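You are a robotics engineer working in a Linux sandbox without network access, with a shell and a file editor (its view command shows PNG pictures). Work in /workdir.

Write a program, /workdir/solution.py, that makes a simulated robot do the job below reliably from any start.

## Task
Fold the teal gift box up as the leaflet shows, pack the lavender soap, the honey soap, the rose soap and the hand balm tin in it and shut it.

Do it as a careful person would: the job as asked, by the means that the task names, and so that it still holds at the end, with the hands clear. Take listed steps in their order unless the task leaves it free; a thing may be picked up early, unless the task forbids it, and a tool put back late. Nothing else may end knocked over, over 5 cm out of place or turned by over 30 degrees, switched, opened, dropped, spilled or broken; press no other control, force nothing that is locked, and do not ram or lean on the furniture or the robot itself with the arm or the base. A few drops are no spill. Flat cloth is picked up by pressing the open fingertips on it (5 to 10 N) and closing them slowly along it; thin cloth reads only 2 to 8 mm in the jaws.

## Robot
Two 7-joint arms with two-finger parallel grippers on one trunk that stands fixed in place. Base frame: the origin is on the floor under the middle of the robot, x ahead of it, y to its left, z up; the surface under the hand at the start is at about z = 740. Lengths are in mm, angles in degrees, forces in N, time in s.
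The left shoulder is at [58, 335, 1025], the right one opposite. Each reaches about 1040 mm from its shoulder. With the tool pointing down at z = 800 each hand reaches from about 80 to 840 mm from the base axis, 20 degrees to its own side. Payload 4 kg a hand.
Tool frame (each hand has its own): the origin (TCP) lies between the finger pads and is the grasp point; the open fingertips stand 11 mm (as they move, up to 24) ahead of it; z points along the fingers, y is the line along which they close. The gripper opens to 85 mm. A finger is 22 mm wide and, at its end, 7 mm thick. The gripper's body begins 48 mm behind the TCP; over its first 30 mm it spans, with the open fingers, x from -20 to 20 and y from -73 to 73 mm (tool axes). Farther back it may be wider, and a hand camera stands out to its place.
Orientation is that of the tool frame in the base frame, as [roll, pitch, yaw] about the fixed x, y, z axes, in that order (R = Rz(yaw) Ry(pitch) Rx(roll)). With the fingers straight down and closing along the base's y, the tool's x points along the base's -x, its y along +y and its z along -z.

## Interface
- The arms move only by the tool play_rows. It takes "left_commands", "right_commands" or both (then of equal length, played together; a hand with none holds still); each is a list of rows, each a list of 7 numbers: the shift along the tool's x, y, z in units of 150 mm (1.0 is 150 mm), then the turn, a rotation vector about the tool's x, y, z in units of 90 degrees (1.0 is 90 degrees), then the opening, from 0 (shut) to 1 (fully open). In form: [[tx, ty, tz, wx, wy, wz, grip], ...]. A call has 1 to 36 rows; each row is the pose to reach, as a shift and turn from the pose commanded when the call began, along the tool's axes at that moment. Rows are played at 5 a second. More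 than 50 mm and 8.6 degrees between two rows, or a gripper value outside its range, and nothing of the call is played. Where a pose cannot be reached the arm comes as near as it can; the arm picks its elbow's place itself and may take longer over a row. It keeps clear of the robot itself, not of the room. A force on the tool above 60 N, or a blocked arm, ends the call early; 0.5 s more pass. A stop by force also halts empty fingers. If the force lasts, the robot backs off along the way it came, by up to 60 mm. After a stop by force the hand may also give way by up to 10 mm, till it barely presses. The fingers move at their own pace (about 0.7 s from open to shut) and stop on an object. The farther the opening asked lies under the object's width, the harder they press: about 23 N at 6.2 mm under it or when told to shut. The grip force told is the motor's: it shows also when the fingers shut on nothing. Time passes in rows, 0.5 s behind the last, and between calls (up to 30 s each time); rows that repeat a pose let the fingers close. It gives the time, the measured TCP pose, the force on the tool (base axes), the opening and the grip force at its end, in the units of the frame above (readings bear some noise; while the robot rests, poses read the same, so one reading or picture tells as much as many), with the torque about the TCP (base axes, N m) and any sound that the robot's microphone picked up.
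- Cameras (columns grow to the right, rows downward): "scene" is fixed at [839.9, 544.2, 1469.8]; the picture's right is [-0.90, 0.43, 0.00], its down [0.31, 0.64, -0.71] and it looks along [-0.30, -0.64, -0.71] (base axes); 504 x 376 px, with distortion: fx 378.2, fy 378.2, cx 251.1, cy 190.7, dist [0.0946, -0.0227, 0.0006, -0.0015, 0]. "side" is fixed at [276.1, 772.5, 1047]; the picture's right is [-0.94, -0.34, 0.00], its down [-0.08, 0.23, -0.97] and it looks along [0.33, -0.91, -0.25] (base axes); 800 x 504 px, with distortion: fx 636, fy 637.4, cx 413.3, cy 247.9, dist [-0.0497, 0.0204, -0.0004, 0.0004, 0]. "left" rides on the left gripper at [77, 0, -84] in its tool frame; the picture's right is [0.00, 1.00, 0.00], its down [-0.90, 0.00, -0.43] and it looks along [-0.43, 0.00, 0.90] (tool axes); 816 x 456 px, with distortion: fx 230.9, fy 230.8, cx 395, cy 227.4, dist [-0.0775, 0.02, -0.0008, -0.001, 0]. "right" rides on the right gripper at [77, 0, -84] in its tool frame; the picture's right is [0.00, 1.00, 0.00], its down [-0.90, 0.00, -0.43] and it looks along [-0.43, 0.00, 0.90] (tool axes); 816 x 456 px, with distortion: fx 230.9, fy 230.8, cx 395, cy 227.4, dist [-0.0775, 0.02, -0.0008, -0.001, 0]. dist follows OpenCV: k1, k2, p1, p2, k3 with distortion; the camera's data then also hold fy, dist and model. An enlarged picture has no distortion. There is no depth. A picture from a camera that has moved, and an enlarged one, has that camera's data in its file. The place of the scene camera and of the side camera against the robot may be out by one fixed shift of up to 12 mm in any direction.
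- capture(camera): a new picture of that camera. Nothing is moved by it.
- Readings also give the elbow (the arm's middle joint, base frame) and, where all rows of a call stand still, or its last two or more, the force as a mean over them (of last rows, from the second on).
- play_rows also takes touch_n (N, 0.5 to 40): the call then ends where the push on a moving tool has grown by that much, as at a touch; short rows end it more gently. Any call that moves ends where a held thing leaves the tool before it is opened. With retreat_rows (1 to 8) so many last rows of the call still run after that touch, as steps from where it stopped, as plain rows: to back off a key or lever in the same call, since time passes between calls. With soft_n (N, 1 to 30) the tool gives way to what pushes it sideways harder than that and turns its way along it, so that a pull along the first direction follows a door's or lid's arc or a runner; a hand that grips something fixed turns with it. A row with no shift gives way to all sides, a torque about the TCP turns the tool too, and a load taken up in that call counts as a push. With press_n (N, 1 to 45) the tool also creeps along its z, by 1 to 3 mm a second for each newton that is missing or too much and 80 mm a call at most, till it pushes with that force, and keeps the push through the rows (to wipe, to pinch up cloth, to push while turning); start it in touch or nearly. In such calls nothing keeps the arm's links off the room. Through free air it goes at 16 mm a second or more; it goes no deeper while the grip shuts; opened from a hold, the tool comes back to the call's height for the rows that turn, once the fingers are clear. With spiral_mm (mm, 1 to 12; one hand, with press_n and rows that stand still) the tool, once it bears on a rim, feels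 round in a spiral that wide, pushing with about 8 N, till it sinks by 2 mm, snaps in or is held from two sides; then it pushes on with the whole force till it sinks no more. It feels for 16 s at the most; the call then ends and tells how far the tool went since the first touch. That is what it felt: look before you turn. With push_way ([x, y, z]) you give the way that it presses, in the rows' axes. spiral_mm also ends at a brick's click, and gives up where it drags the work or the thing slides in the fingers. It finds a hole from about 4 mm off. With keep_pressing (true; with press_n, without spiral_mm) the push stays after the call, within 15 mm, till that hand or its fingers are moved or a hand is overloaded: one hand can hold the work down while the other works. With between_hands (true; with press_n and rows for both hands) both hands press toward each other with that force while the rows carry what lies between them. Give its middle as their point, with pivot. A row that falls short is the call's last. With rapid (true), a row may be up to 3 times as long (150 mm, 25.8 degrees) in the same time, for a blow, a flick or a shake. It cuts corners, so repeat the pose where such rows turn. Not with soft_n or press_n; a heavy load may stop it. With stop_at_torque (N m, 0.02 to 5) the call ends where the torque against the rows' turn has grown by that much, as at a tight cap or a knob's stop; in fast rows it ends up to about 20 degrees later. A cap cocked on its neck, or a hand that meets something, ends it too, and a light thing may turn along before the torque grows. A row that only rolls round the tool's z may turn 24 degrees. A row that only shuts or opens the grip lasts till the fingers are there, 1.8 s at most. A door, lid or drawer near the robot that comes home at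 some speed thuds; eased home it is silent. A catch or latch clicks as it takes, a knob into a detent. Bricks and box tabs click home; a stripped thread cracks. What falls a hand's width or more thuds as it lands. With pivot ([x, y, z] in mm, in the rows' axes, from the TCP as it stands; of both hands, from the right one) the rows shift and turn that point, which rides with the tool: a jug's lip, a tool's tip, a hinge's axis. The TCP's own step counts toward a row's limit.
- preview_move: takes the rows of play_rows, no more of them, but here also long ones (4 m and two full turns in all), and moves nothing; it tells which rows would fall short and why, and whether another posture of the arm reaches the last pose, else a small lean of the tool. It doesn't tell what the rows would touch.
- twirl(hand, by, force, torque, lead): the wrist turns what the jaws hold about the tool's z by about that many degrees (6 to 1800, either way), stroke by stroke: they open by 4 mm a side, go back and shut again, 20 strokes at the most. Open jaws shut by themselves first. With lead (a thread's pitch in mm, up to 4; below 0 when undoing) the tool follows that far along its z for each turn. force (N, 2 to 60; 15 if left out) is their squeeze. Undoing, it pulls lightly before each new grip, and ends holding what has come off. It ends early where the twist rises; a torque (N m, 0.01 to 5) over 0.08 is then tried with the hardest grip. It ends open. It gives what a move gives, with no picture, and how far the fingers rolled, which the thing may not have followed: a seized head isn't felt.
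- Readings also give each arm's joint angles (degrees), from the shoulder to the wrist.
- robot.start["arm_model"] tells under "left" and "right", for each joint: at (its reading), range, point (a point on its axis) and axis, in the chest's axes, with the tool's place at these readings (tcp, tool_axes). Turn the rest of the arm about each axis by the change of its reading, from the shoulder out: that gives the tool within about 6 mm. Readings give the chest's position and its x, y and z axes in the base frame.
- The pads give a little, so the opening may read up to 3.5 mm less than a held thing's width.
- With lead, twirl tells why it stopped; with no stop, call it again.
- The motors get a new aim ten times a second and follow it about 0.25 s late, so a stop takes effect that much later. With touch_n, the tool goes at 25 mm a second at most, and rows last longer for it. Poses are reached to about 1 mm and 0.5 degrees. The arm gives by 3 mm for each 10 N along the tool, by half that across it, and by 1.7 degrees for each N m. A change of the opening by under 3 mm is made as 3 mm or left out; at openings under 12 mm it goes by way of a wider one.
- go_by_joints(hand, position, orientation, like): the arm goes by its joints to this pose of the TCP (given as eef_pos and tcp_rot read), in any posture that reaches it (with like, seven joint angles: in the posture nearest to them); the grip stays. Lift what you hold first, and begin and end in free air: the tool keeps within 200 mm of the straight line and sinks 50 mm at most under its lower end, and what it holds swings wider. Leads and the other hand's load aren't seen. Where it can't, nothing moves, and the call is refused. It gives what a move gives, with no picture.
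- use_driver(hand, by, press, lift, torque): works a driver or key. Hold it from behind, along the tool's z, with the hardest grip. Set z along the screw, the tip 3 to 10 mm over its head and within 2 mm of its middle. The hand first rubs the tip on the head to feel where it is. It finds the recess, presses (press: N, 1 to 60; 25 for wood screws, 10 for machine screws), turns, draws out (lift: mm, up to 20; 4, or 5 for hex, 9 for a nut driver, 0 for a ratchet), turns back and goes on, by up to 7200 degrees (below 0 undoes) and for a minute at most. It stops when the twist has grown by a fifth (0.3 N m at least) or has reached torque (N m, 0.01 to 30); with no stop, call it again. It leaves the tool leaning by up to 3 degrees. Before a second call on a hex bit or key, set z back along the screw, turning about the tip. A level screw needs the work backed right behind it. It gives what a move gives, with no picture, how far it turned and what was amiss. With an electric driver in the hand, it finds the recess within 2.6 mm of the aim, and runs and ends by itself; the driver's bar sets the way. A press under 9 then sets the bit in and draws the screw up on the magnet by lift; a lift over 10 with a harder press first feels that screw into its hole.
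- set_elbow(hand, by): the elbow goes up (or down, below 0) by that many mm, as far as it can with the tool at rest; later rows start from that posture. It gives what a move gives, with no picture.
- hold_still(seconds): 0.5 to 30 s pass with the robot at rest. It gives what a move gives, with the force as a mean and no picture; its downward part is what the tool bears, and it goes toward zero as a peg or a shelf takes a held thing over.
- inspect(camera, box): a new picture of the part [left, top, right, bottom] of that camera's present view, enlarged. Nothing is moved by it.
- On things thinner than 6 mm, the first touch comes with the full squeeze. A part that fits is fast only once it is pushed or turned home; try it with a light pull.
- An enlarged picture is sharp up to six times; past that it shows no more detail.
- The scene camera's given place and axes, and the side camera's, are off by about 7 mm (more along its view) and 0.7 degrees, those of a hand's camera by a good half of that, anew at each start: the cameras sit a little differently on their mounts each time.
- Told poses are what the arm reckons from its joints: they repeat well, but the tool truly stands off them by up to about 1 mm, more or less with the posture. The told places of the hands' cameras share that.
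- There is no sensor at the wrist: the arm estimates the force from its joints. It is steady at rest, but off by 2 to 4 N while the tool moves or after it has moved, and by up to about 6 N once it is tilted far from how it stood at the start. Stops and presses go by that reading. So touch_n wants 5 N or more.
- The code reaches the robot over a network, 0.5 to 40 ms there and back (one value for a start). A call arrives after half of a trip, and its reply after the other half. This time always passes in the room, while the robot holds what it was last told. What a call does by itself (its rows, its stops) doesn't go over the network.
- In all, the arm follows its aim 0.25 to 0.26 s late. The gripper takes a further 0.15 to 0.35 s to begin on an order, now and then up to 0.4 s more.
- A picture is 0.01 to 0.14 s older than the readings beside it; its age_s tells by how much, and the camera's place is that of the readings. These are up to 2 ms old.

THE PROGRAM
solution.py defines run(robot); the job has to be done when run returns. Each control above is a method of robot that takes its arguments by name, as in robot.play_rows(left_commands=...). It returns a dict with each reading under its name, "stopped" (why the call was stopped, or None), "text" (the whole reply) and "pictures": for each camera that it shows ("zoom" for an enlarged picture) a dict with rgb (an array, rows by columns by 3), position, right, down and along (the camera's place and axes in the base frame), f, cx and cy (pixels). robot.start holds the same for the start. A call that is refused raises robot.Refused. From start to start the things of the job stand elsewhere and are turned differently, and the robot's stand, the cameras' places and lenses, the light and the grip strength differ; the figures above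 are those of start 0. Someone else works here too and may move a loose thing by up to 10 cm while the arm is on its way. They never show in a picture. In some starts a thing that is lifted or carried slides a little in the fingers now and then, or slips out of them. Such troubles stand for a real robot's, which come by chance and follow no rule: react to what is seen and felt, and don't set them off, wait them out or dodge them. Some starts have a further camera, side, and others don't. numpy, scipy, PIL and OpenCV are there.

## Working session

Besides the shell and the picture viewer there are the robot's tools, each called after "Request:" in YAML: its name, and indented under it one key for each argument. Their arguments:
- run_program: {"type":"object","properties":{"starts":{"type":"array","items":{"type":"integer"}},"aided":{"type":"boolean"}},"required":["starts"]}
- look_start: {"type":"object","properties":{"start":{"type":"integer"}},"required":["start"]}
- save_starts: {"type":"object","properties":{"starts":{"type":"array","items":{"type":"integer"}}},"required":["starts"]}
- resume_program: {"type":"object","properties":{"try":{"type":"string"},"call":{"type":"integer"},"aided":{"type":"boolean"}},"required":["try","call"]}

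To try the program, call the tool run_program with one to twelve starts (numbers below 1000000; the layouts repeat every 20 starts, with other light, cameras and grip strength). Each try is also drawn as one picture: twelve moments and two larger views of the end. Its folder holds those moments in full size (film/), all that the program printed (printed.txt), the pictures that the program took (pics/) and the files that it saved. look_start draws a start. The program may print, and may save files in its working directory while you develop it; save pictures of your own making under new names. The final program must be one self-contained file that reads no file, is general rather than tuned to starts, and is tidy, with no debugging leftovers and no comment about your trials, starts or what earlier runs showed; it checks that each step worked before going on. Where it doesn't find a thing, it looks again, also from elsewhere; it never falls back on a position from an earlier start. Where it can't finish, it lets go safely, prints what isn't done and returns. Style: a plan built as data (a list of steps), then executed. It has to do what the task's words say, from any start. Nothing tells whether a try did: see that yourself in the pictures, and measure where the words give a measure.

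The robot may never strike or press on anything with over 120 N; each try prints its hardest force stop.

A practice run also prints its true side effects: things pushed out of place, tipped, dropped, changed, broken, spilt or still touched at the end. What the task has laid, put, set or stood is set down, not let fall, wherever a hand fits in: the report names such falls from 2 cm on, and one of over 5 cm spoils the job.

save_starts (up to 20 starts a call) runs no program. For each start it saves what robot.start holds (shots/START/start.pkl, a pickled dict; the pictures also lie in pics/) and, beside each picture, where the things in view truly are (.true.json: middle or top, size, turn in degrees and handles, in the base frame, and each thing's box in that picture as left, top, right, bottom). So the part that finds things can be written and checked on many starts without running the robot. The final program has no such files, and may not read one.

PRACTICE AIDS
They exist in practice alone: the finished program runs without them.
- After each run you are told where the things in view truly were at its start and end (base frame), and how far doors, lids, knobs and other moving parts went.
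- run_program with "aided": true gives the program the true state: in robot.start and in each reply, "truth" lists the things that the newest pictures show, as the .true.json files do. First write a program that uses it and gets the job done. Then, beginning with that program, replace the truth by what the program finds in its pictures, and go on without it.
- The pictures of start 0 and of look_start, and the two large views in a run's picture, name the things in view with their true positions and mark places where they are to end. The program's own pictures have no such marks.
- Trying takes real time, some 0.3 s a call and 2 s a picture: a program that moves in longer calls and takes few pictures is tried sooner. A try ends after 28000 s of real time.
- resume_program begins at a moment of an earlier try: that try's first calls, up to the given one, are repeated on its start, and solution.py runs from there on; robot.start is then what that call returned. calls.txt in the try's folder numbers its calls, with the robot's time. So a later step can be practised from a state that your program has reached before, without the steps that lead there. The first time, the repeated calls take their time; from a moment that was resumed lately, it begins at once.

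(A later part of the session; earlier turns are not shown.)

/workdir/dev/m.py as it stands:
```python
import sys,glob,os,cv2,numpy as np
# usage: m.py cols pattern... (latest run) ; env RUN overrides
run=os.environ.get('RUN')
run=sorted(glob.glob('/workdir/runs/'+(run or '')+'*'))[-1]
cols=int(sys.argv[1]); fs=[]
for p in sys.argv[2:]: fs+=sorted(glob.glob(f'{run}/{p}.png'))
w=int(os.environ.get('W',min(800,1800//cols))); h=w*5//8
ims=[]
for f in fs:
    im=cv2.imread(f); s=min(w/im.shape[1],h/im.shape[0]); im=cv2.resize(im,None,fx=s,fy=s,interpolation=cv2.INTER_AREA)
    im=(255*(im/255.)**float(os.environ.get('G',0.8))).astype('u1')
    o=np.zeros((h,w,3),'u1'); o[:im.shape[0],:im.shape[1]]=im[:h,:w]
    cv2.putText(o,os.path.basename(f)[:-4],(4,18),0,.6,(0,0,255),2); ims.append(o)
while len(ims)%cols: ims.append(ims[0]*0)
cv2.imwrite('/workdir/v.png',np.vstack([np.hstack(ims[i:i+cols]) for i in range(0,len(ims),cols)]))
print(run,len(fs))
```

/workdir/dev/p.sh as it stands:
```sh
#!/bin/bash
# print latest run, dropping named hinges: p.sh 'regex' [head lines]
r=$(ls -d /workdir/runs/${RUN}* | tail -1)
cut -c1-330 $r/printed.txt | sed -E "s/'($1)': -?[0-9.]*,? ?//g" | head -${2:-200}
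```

Request:
resume_program:
  try: "023_start0"
  call: 186
  aided: true

```text
start 0: the program ran to its end; ended at 411 s after 58 calls; force stops 0; side effects: gift box lid is still touched; picture: runs/024_start0/film.png
truly, at the start (base frame, mm): teal gift box middle [562.0, -71.0, 741.0], turned 8.0 degrees; lavender soap middle [534.0, 323.0, 750.0], turned 78.0 degrees; teal gift box inside top [561.0, -69.0, 743.0], turned 8.0 degrees; honey soap middle [711.0, 193.0, 750.0], turned 38.0 degrees; rose soap middle [530.0, -406.0, 750.0], turned -140.0 degrees; hand balm tin middle [633.0, -309.0, 749.0], turned 16.0 degrees; teal gift box lid flap middle [525.0, 184.0, 741.0], turned to 0.0 degrees (shut 90.0, open 0.0); teal gift box lid middle [537.0, 104.0, 741.0], turned to -0.0 degrees (shut 90.0, open 0.0); teal gift box left lid wing middle [423.0, 90.0, 741.0], turned to 0.0 degrees (shut 90.0, open 0.0); teal gift box right lid wing middle [650.0, 123.0, 741.0], turned to 0.0 degrees (shut 90.0, open 0.0); teal gift box back wall middle [549.0, 19.0, 741.0], turned to -0.0 degrees (shut 90.0, open 0.0); teal gift box left back ear middle [425.0, 1.0, 741.0], turned to 0.0 degrees (shut 90.0, open 0.0); teal gift box left front ear middle [450.0, -180.0, 741.0], turned to -0.0 degrees (shut 90.0, open 0.0); teal gift box right back ear middle [673.0, 36.0, 741.0], turned to 0.0 degrees (shut 90.0, open 0.0); teal gift box inner wall middle [582.0, -214.0, 741.0], turned to -0.0 degrees (shut 90.0, open 0.0); teal gift box wall top middle [578.0, -188.0, 741.0], turned to -0.0 degrees (shut 90.0, open 0.0)
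truly, at the end (base frame, mm): teal gift box middle [525.0, -220.0, 741.0], turned 0.0 degrees; lavender soap middle [534.0, 323.0, 750.0], turned 78.0 degrees; teal gift box inside top [525.0, -218.0, 743.0], turned 0.0 degrees; honey soap middle [711.0, 193.0, 750.0], turned 38.0 degrees; rose soap middle [530.0, -406.0, 750.0], turned -140.0 degrees; hand balm tin middle [633.0, -309.0, 749.0], turned 16.0 degrees; teal gift box lid flap middle [525.0, -187.0, 914.0], turned to 20.0 degrees (shut 90.0, open 0.0); teal gift box lid middle [524.0, -153.0, 842.0], turned to 48.6 degrees (shut 90.0, open 0.0); teal gift box wall top middle [525.0, -283.0, 790.0], turned to 90.2 degrees (shut 90.0, open 0.0); teal gift box right lid wing middle [619.0, -169.0, 838.0], turned to 98.0 degrees (shut 90.0, open 0.0); teal gift box left lid wing middle [429.0, -171.0, 838.0], turned to 94.0 degrees (shut 90.0, open 0.0); teal gift box inner wall middle [525.0, -279.0, 766.0], turned to 88.9 degrees (shut 90.0, open 0.0); teal gift box front wall middle [525.0, -286.0, 766.0], turned to 89.4 degrees (shut 90.0, open 0.0); teal gift box back wall middle [524.0, -142.0, 763.0], turned to 62.2 degrees (shut 90.0, open 0.0); teal gift box left front ear middle [453.0, -283.0, 766.0], turned to 89.6 degrees (shut 90.0, open 0.0); teal gift box right back ear middle [599.0, -155.0, 766.0], turned to 87.4 degrees (shut 90.0, open 0.0)
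truly, parts that move: teal gift box lid flap turns from 90 (shut) to 0 (open) degrees: 0 at the start, 0 to 171.2 on the way, 20 at the end; teal gift box lid turns from 90 (shut) to 0 (open) degrees: -0 at the start, -0.1 to 78.5 on the way, 48.6 at the end; teal gift box left lid wing turns from 90 (shut) to 0 (open) degrees: 0 at the start, 0 to 161.5 on the way, 94 at the end; teal gift box right lid wing turns from 90 (shut) to 0 (open) degrees: 0 at the start, 0 to 167.5 on the way, 98 at the end; teal gift box back wall turns from 90 (shut) to 0 (open) degrees: -0 at the start, -0.1 to 90.5 on the way, 62.2 at the end; teal gift box left back ear turns from 90 (shut) to 0 (open) degrees: 0 at the start, 0 to 90 on the way, 89.6 at the end; teal gift box left front ear turns from 90 (shut) to 0 (open) degrees: -0 at the start, -0 to 90.7 on the way, 89.6 at the end; teal gift box right back ear turns from 90 (shut) to 0 (open) degrees: 0 at the start, -11.3 to 145.5 on the way, 87.4 at the end
 top': 90.2, 'left back ear': 89.3, 'right back ear': 89.3, 'inner wall': 88.9, 'front wall': 89.4} [517.0, -56.0, 741.0] 0.0 0
  t=388.0 L[518.7 -61.7 858.4] F[0.8 1.6 1.9] w0
z12_shut65 {'lid': 52.2, 'lid flap': 18.3, 'back wall': 90.5, 'right lid wing': 98.0, 'left lid wing': 94.0, 'wall top': 90.2, 'inner wall': 88.9, 'right back ear': 90.0, 'left back ear': 90.0, 'front wall': 89.4} [517.0, -83.0, 741.0] 0.0 0
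  t=390.0 L[519.0 -95.7 842.9] F[1.6 0.7 0.6] w0
z13_shut75 {'lid': 65.2, 'lid flap': 18.4, 'back wall': 90.5, 'wall top': 90.2, 'right lid wing': 98.0, 'inner wall': 88.9, 'left lid wing': 94.0, 'front wall': 89.4, 'right back ear': 90.0, 'left back ear': 90.0} [516.0, -110.0, 741.0] 0.0 0
  t=391.9 L[520.3 -125.3 833.0] F[-2.2 10.1 9.3] w0 r[520.3 -254.6 880.9] F[1.5 -9.9 -6.6] w0
z14_shut85 {'lid': 72.8, 'lid flap': 18.4, 'back wall': 90.5, 'wall top': 90.2, 'inner wall': 88.9, 'right lid wing': 98.0, 'front wall': 89.4, 'left lid wing': 94.0, 'right back ear': 90.0, 'left back ear': 90.0} [518.0, -137.0, 741.0] 0.0 0
  t=393.7 L[524.6 -143.8 826.7] F[-4.4 26.0 15.9] w0 r[521.6 -265.6 877.2] F[4.4 -26.6 -10.6] w0
z15_shut93 {'lid': 78.5, 'lid flap': 18.4, 'back wall': 90.5, 'wall top': 90.2, 'inner wall': 88.9, 'front wall': 89.4, 'right lid wing': 98.0, 'left lid wing': 94.0, 'right back ear': 90.0, 'left back ear': 90.0} [523.0, -156.0, 741.0] 0.0 0
  t=395.8 L[524.4 -142.9 829.8] F[-5.8 27.7 10.9] w0 r[521.7 -265.0 879.1] F[3.6 -26.8 -6.9] w0
z16_pressed {'lid': 75.0, 'lid flap': 18.4, 'back wall': 90.4, 'wall top': 90.2, 'inner wall': 88.9, 'front wall': 89.4, 'right lid wing': 98.0, 'left lid wing': 94.0, 'right back ear': 89.8, 'left back ear': 89.8} [523.0, -156.0, 741.0] 0.0 0
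  t=403.5 L[525.1 -141.9 836.5] F[-4.5 28.2 0.2] w0
z17_let {'lid': 70.1, 'lid flap': 18.4, 'back wall': 89.6, 'wall top': 90.2, 'right lid wing': 98.0, 'inner wall': 88.9, 'left lid wing': 94.0, 'front wall': 89.4, 'right back ear': 89.6, 'left back ear': 89.6} [524.0, -158.0, 741.0] 0.0 0
  t=405.8 L[525.6 -152.8 906.9] F[-1.4 17.8 -4.0] w0 r[523.4 -255.3 890.3] F[-0.7 -17.3 9.3] w0 | left hand out of reach, approached as far as the arm can: row 9 (row 9: the arm would meet the other arm; short by 10.0 mm and 0.0 degrees)
z18_free {'lid flap': 20.0, 'lid': 48.6, 'wall top': 90.2, 'right lid wing': 98.0, 'left lid wing': 94.0, 'inner wall': 88.9, 'front wall': 89.4, 'back wall': 62.2, 'left front ear': 89.6, 'right back ear': 87.4} [525.0, -220.0, 741.0] 0.0 0
```

```bash
cd /workdir; dev/p.sh 'inner wall|wall top|front wall|.{4,5} front ear|.{4,5} side' 44; python3 dev/m.py 4 'z0[2-9]*' 'z1*' 'z2*'
```

```text
z00_s {'right lid wing': 98.1, 'left back ear': 83.7, 'right back ear': 82.5, 'left lid wing': 94.1, 'lid flap': 100.2, } [517.0, -40.0, 742.0] 0.0 0
  t=319.7 L[517.2 239.9 884.5] F[0.2 -0.1 -1.1] w0 r[513.8 84.8 765.3] F[-3.0 -5.2 33.2] w54
  t=321.6 R[509.3 81.7 768.1] F[0.1 -1.9 0.6] w60
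  t=326.4 R[516.2 -46.2 775.1] F[-0.8 -0.8 0.0] w0
  t=327.1 R[517.9 -46.1 777.4] F[-0.4 -0.8 0.2] w0
  t=329.6 R[518.8 -46.4 767.4] F[-0.6 -1.8 2.6] w0 |touch
  t=331.2 R[518.7 -46.3 766.4] F[-5.6 -5.9 21.8] w0
z01_hold {'right back ear': 82.5, 'left back ear': 83.7, } [516.0, -43.0, 741.0] 0.0 0
  t=332.7 L[515.9 192.6 780.6] F[-1.2 -0.8 0.5] w36 r[518.7 -46.3 766.4] F[-4.3 -6.2 21.7] w0
  t=334.0 L[515.8 193.1 781.1] F[-1.6 -0.9 0.0] w3 r[518.7 -46.2 766.4] F[-4.4 -6.2 21.8] w0
z02_pinch {'lid flap': 92.1, 'right back ear': 82.5, 'left back ear': 83.7} [516.0, -43.0, 741.0] 0.0 0
  t=339.8 L[516.5 96.5 919.5] F[1.4 2.5 -1.7] w3 r[518.9 -45.8 766.4] F[-4.0 -5.4 21.5] w0
z03_lifted {'lid flap': 59.2, 'back wall': 50.4, 'lid': 9.8, 'right back ear': 86.5, 'left back ear': 86.4} [516.0, -42.0, 741.0] 0.0 0
  t=344.2 L[515.7 147.0 882.9] F[-1.5 -1.4 -1.0] w3 r[518.7 -45.6 766.3] F[-3.7 -5.4 21.5] w0
  t=345.3 L[515.4 147.0 883.2] F[-1.0 -0.3 0.1] w40 r[518.8 -45.6 766.3] F[-3.8 -5.3 21.4] w0
  t=346.4 L[516.2 141.4 918.2] F[1.1 1.3 0.4] w40 r[518.8 -45.6 766.3] F[-3.6 -5.4 21.5] w0
z04_let {'back wall': 19.3, 'right back ear': 82.6, 'left back ear': 83.8, } [516.0, -42.0, 741.0] 0.0 0
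  t=352.9 L[516.4 192.0 774.7] F[-0.6 -0.4 -0.7] w0 r[518.9 -45.5 766.3] F[-3.4 -4.7 21.1] w0
z05_under {'lid flap': 80.7, 'back wall': 19.3, 'right back ear': 82.6} [516.0, -42.0, 741.0] 0.0 0
  t=356.6 L[517.0 124.9 885.2] F[-1.4 2.2 -1.6] w0 r[518.9 -45.4 766.3] F[-3.4 -5.0 21.3] w0
z06_ramp60 {'lid flap': 81.1, 'lid': 8.6, 'back wall': 54.2, 'right back ear': 86.6, 'left back ear': 86.7} [516.0, -42.0, 741.0] 0.0 0
  t=359.7 L[516.3 20.0 914.3] F[0.6 1.0 -1.6] w0 r[518.9 -45.4 766.3] F[-3.4 -4.9 21.2] w0
z07_ramp99 {'lid flap': 81.3, 'lid': 12.2, 'back wall': 90.5, 'right back ear': 90.0, 'left back ear': 90.0} [516.0, -42.0, 741.0] 0.0 0
  t=365.6 L[516.0 156.5 855.4] F[-1.4 -1.7 0.1] w0 r[519.0 -45.4 766.3] F[-3.3 -5.1 21.6] w0
z08_backfree {'lid flap': 81.3, 'lid': 0.7, 'back wall': 44.6, 'right back ear': 85.6, 'left back ear': 85.7} [516.0, -42.0, 741.0] 0.0 0
  t=366.9 R[518.1 -46.7 780.4] F[-0.1 -2.1 0.4] w0
  t=369.0 R[515.5 -108.4 823.7] F[-0.3 -1.6 0.7] w0
  t=369.7 R[516.5 -110.1 824.3] F[-0.2 -1.7 0.6] w0
  t=372.2 R[516.6 -109.6 815.1] F[-0.6 -1.6 2.3] w0 |touch
  t=373.7 R[516.6 -108.7 814.4] F[-4.5 -4.4 21.7] w0
z09_hold {'lid flap': 81.3, 'lid': 0.7, 'right lid wing': 98.0, 'left lid wing': 94.0, } [515.0, -42.0, 741.0] 0.0 0
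  t=374.4 L[515.4 165.7 825.5] F[-0.1 -0.8 -0.1] w0 r[516.6 -108.7 814.4] F[-4.6 -4.6 22.3] w0
  t=377.9 L[515.7 37.2 903.0] F[1.4 2.3 0.7] w0 r[516.6 -108.6 814.4] F[-4.3 -4.3 21.6] w0
  t=380.2 L[520.0 -8.7 896.0] F[-5.0 26.8 21.1] w0 r[520.0 -115.8 814.0] F[-2.5 -17.5 21.3] w0
z10_shut45 {'lid flap': 71.5, 'lid': 26.6, 'right lid wing': 98.0, 'left lid wing': 94.0, } [520.0, -48.0, 741.0] 0.0 0
  t=381.6 l[520.3 -11.9 891.3] F[-2.0 18.3 9.6] w0 R[519.4 -120.5 829.0] F[1.1 -21.1 5.9] w0
  t=383.8 R[517.5 -234.7 888.0] F[-1.2 -1.3 2.5] w0
  t=385.3 R[521.0 -248.1 884.7] F[-0.8 -0.8 0.6] w0
z11_away {'lid': 39.3, 'lid flap': 18.0, 'right lid wing': 98.0, 'left lid wing': 94.0, 'back wall': 86.5, 'left back ear': 89.3, 'right back ear': 89.3, } [517.0, -56.0, 741.0] 0.0 0
  t=388.0 L[518.7 -61.7 858.4] F[0.8 1.6 1.9] w0
z12_shut65 {'lid': 52.2, 'lid flap': 18.3, 'back wall': 90.5, 'right lid wing': 98.0, 'left lid wing': 94.0, 'right back ear': 90.0, 'left back ear': 90.0, } [517.0, -83.0, 741.0] 0.0 0
  t=390.0 L[519.0 -95.7 842.9] F[1.6 0.7 0.6] w0
z13_shut75 {'lid': 65.2, 'lid flap': 18.4, 'back wall': 90.5, 'right lid wing': 98.0, 'left lid wing': 94.0, 'right back ear': 90.0, 'left back ear': 90.0} [516.0, -110.0, 741.0] 0.0 0
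  t=391.9 L[520.3 -125.3 833.0] F[-2.2 10.1 9.3] w0 r[520.3 -254.6 880.9] F[1.5 -9.9 -6.6] w0
/workdir/runs/024_start0 17
```

View /workdir/v.png

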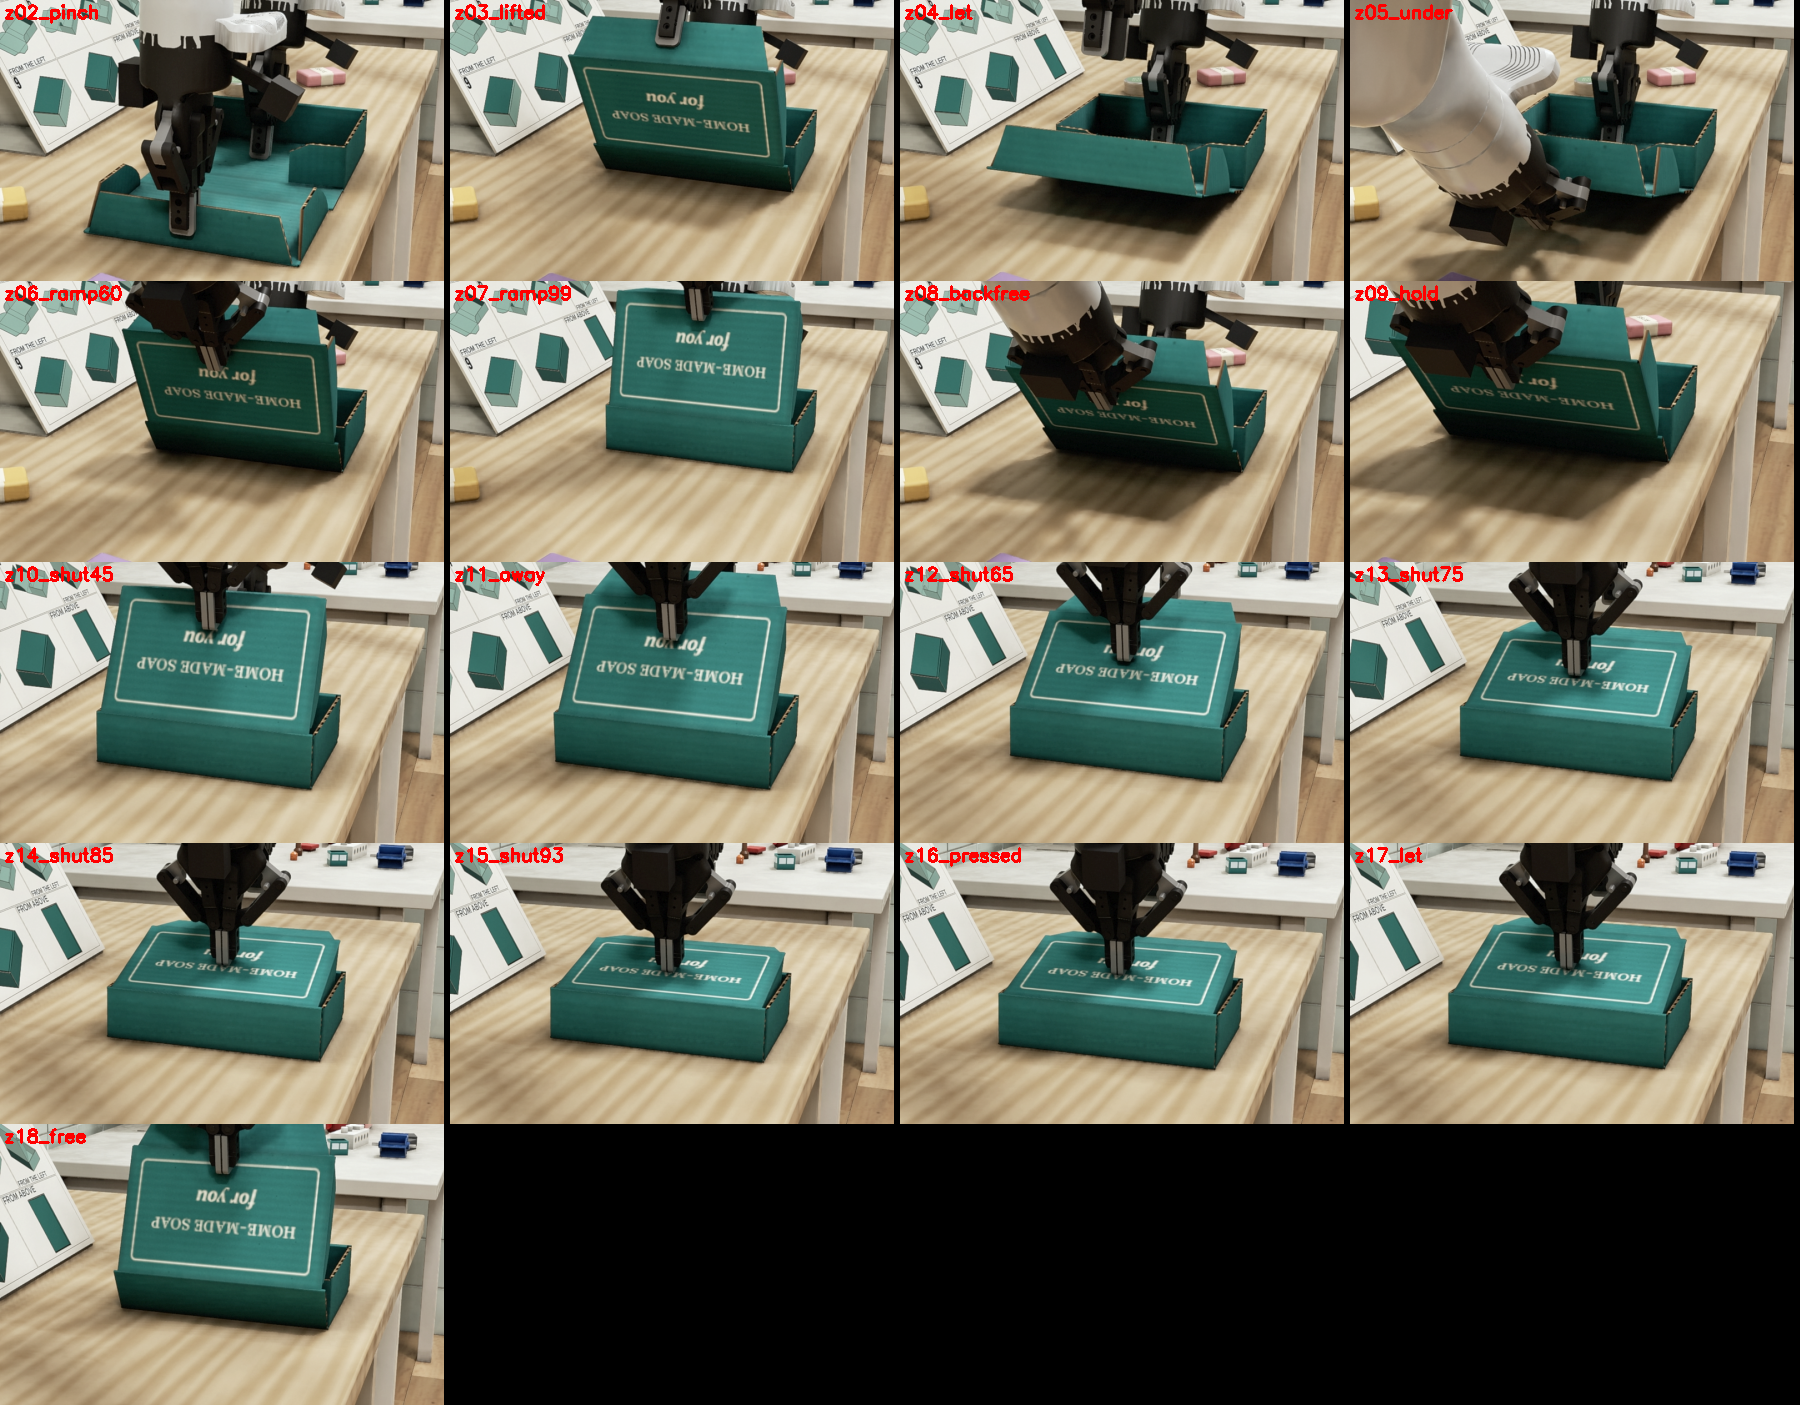

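```bash
cd /workdir && ls && ls dev && cat dev/core.py && cat dev/dbg.py
```

```text
dev
m0.png
m1.png
ortho0.png
pics
runs
shots
solution.py
start0
v.png
v2.png
core.py
dbg.py
fr.py
lib0.py
m.py
ortho_starts.py
p.sh
t1.py
t2.py
import cv2
import numpy as np
from scipy.optimize import least_squares
from scipy.spatial.transform import Rotation

HANDS = ("left", "right")
SIDE = {"left": 1, "right": -1}
UP = np.array([0.0, 0.0, 1.0])
DOWN = np.diag([-1.0, 1.0, -1.0])


class Trouble(Exception):
    """A step did not do what it should."""


def vec(*values):
    return np.array(values, float)


def unit(v):
    return np.asarray(v, float) / np.linalg.norm(v)


def turn(axis, degrees):
    return Rotation.from_rotvec(unit(axis) * np.radians(degrees)).as_matrix()


def sin(degrees):
    return np.sin(np.radians(degrees))


def cos(degrees):
    return np.cos(np.radians(degrees))


def heading(v):
    return np.degrees(np.arctan2(v[1], v[0]))


def wrap(degrees, period=360.0):
    return (degrees + period / 2) % period - period / 2


def tool_axes(along, camera_side):
    """Tool frame whose fingers point along `along`, with its camera toward `camera_side`."""
    z = unit(along)
    x = unit(camera_side - z * (z @ camera_side))
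    return np.column_stack([x, np.cross(z, x), z])


def finger_reach(opening):
    """How far the fingertips stand ahead of the TCP at this opening."""
    return float(np.interp(opening, [0, 10, 20, 30, 40, 50, 60, 70, 80, 85],
                           [24.2, 24.6, 24.5, 23.8, 22.6, 21.1, 19.0, 16.3, 12.9, 10.9]))


class Pose:
    """A place of the TCP, the tool's axes and an opening."""

    def __init__(self, p, R, opening):
        self.p, self.R, self.opening = np.array(p, float), R, float(opening)

    def shifted(self, by):
        return Pose(self.p + by, self.R, self.opening)

    def opened(self, opening):
        return Pose(self.p, self.R, opening)

    @property
    def tip(self):
        return self.p + self.R[:, 2] * finger_reach(self.opening)


def tip_pose(tip, R, opening):
    """The pose that puts the point between the fingertips at `tip`."""
    return Pose(tip - R[:, 2] * finger_reach(opening), R, opening)


def lean_and_yaw(hand, R):
    """Split the tool's axes into a lean from the vertical and a yaw within the wrist's range."""
    axis = np.cross(-UP, R[:, 2])
    size = np.linalg.norm(axis)
    lean = axis / max(size, 1e-9) * np.arctan2(size, -R[2, 2])
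    upright = Rotation.from_rotvec(-lean).as_matrix() @ R
    middle = 115.0 * SIDE[hand]
    return lean, middle + wrap(heading(-upright[:, 0]) - middle)


def between(hand, a, b, mm=35.0, degrees=7.0):
    """Rows from pose a (left out) to pose b."""
    (lean_a, yaw_a), (lean_b, yaw_b) = lean_and_yaw(hand, a.R), lean_and_yaw(hand, b.R)
    swing = abs(yaw_b - yaw_a) + np.degrees(np.linalg.norm(lean_b - lean_a))
    n = int(max(1, np.ceil(np.linalg.norm(b.p - a.p) / mm - 1e-6), np.ceil(swing / degrees)))
    rows = []
    for t in np.arange(1, n + 1) / n:
        lean = Rotation.from_rotvec(lean_a + t * (lean_b - lean_a)).as_matrix()
        R = lean @ turn(UP, yaw_a + t * (yaw_b - yaw_a)) @ DOWN
        rows.append(Pose(a.p + t * (b.p - a.p), R, b.opening))
    return rows


class Arms:
    """Moves both hands to poses given in the base frame."""

    def __init__(self, robot):
        self.robot = robot
        self.reading = robot.start
        self.aim = {h: self.measured(h) for h in HANDS}
        self.fell_short = False

    def measured(self, hand):
        R = Rotation.from_euler("xyz", self.reading[hand + "_tcp_rot"], degrees=True).as_matrix()
        return Pose(self.reading[hand + "_eef_pos"], R, np.clip(self.reading[hand + "_grip_width"], 0, 85))

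    def force(self, hand):
        return np.array(self.reading[hand + "_wrist_force"], float)

    def sync(self, hand):
        self.aim[hand] = self.measured(hand).opened(self.aim[hand].opening)

    def play(self, paths, **options):
        """Plays rows for one or both hands; True if they all ran to their end."""
        count = max(map(len, paths.values()))
        paths = {h: rows + rows[-1:] * (count - len(rows)) for h, rows in paths.items()}
        for first in range(0, count, 36):
            part = {h: rows[first:first + 36] for h, rows in paths.items()}
            commands = {h + "_commands": [self._row(h, pose) for pose in rows] for h, rows in part.items()}
            self.reading = self.robot.play_rows(**commands, **options)
            self.fell_short = any("out of reach" in key for key in self.reading)
            ended = bool(self.reading["stopped"]) or self.fell_short
            LOG(self, part, options)
            for h, rows in part.items():
                self.aim[h] = rows[-1]
                if ended or "press_n" in options:
                    self.sync(h)
            if ended:
                return False
        return True

    def _row(self, hand, pose):
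        start = self.aim[hand]
        shift = start.R.T @ (pose.p - start.p) / 150.0
        spin = Rotation.from_matrix(start.R.T @ pose.R).as_rotvec() / (np.pi / 2)
        return [float(v) for v in (*shift, *spin, np.clip(pose.opening / 85.0, 0, 1))]

    def path(self, hand, poses, mm=35.0, degrees=7.0):
        rows, last = [], self.aim[hand]
        for pose in poses:
            rows += between(hand, last, pose, mm, degrees)
            last = pose
        return rows

    def move(self, hand, *poses, mm=35.0, degrees=7.0, **options):
        return self.play({hand: self.path(hand, poses, mm, degrees)}, **options)

    def go(self, hand, *poses, mm=35.0):
        """A move through free air, which has to arrive."""
        if not self.move(hand, *poses, mm=mm):
            raise Trouble("the %s hand did not get through" % hand)
        if np.linalg.norm(self.measured(hand).p - poses[-1].p) > 1.2:
            self.sync(hand)
            self.move(hand, poses[-1])

    def grip(self, hand, opening):
        self.move(hand, self.aim[hand].opened(opening))
        return self.reading[hand + "_grip_width"]

    def touch(self, hand, by, newtons=6.0, mm=1.5):
        """Goes on by this shift until the tool meets something; True if it did."""
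        self.move(hand, self.aim[hand].shifted(by), mm=mm, touch_n=newtons)
        return bool(self.reading["stopped"])

    def press(self, hand, way, newtons, rows, **options):
        way = [float(v) for v in self.aim[hand].R.T @ unit(way)]
        return self.play({hand: rows}, press_n=newtons, push_way=way, **options)
import pickle as _pk
VERBOSE=[True]
def LOG(arms,part,options):
    r=arms.reading
    s=f"  t={r['t']}"
    for k in HANDS:
        if k in part or VERBOSE[0]=='both' or abs(r[k+'_wrist_force'][2])>6:
            s+=f" {k[0].upper() if k in part else k[0]}{r[k+'_eef_pos']} F{r[k+'_wrist_force']} w{r[k+'_grip_width']:.0f}".replace(', ',' ')
    odd=False
    for l in r['text'].split('\n'):
        if not l.startswith(('chest','left_','right_','t:')) and 'joints allow' not in l:
            if 'changed by as much as was asked' in l: s+=' |touch'
            else: s+=' | '+l[:200]; odd=True
    if VERBOSE[0] or odd: print(s)
def _save(name,pic):
    cv2.imwrite(name+'.png',pic['rgb'][...,::-1]); _pk.dump(pic,open(name+'.pkl','wb'))
def _proj(pic,P):
    d=np.asarray(P,float)-pic['position']; z=d@pic['along']; x=d@pic['right']/z; y=d@pic['down']/z
    k1,k2,p1,p2,k3=pic['dist']; r2=x*x+y*y; f=1+k1*r2+k2*r2*r2
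    return pic['cx']+pic['f']*x*f,pic['cy']+pic.get('fy',pic['f'])*y*f
_N=[0]; _CAM={}; TRUTH={}
def _truth(r):
    for t in r.get('truth',[]): TRUTH[t['name'].replace('teal gift box ','')]=t
    return {t['name'][14:]:t['now'] for t in r.get('truth',[]) if 'now' in t and abs(t['now'])>0.5}
def snap(robot,P,mm=330,tag='',cams=('side',)):
    for cam in cams:
        if cam not in _CAM: _CAM[cam]=robot.start['pictures'].get(cam) or robot.capture(camera=cam)['pictures'][cam]
        pic=_CAM[cam]
        u,v=_proj(pic,P); H,W=pic['rgb'].shape[:2]
        w=min(W,mm*pic['f']/np.linalg.norm(np.asarray(P)-pic['position'])); h=w*H/W
        u=np.clip(u,w/2,W-w/2); v=np.clip(v,h/2,H-h/2)
        r=robot.inspect(camera=cam,box=[int(u-w/2),int(v-h/2),int(u+w/2),int(v+h/2)])
        name='z%02d_%s'%(_N[0],tag); _N[0]+=1
        cv2.imwrite(name+'.png',r['pictures']['zoom']['rgb'][...,::-1])
        a=_truth(r); b=TRUTH.get('teal gift box',{})
        print(name,a,b.get('centre'),b.get('yaw'),b.get('tilt'))
def true_box():
    b=TRUTH['teal gift box']; yaw=b['yaw']
    return np.array(b['centre'][:2]+[740.]),yaw
```

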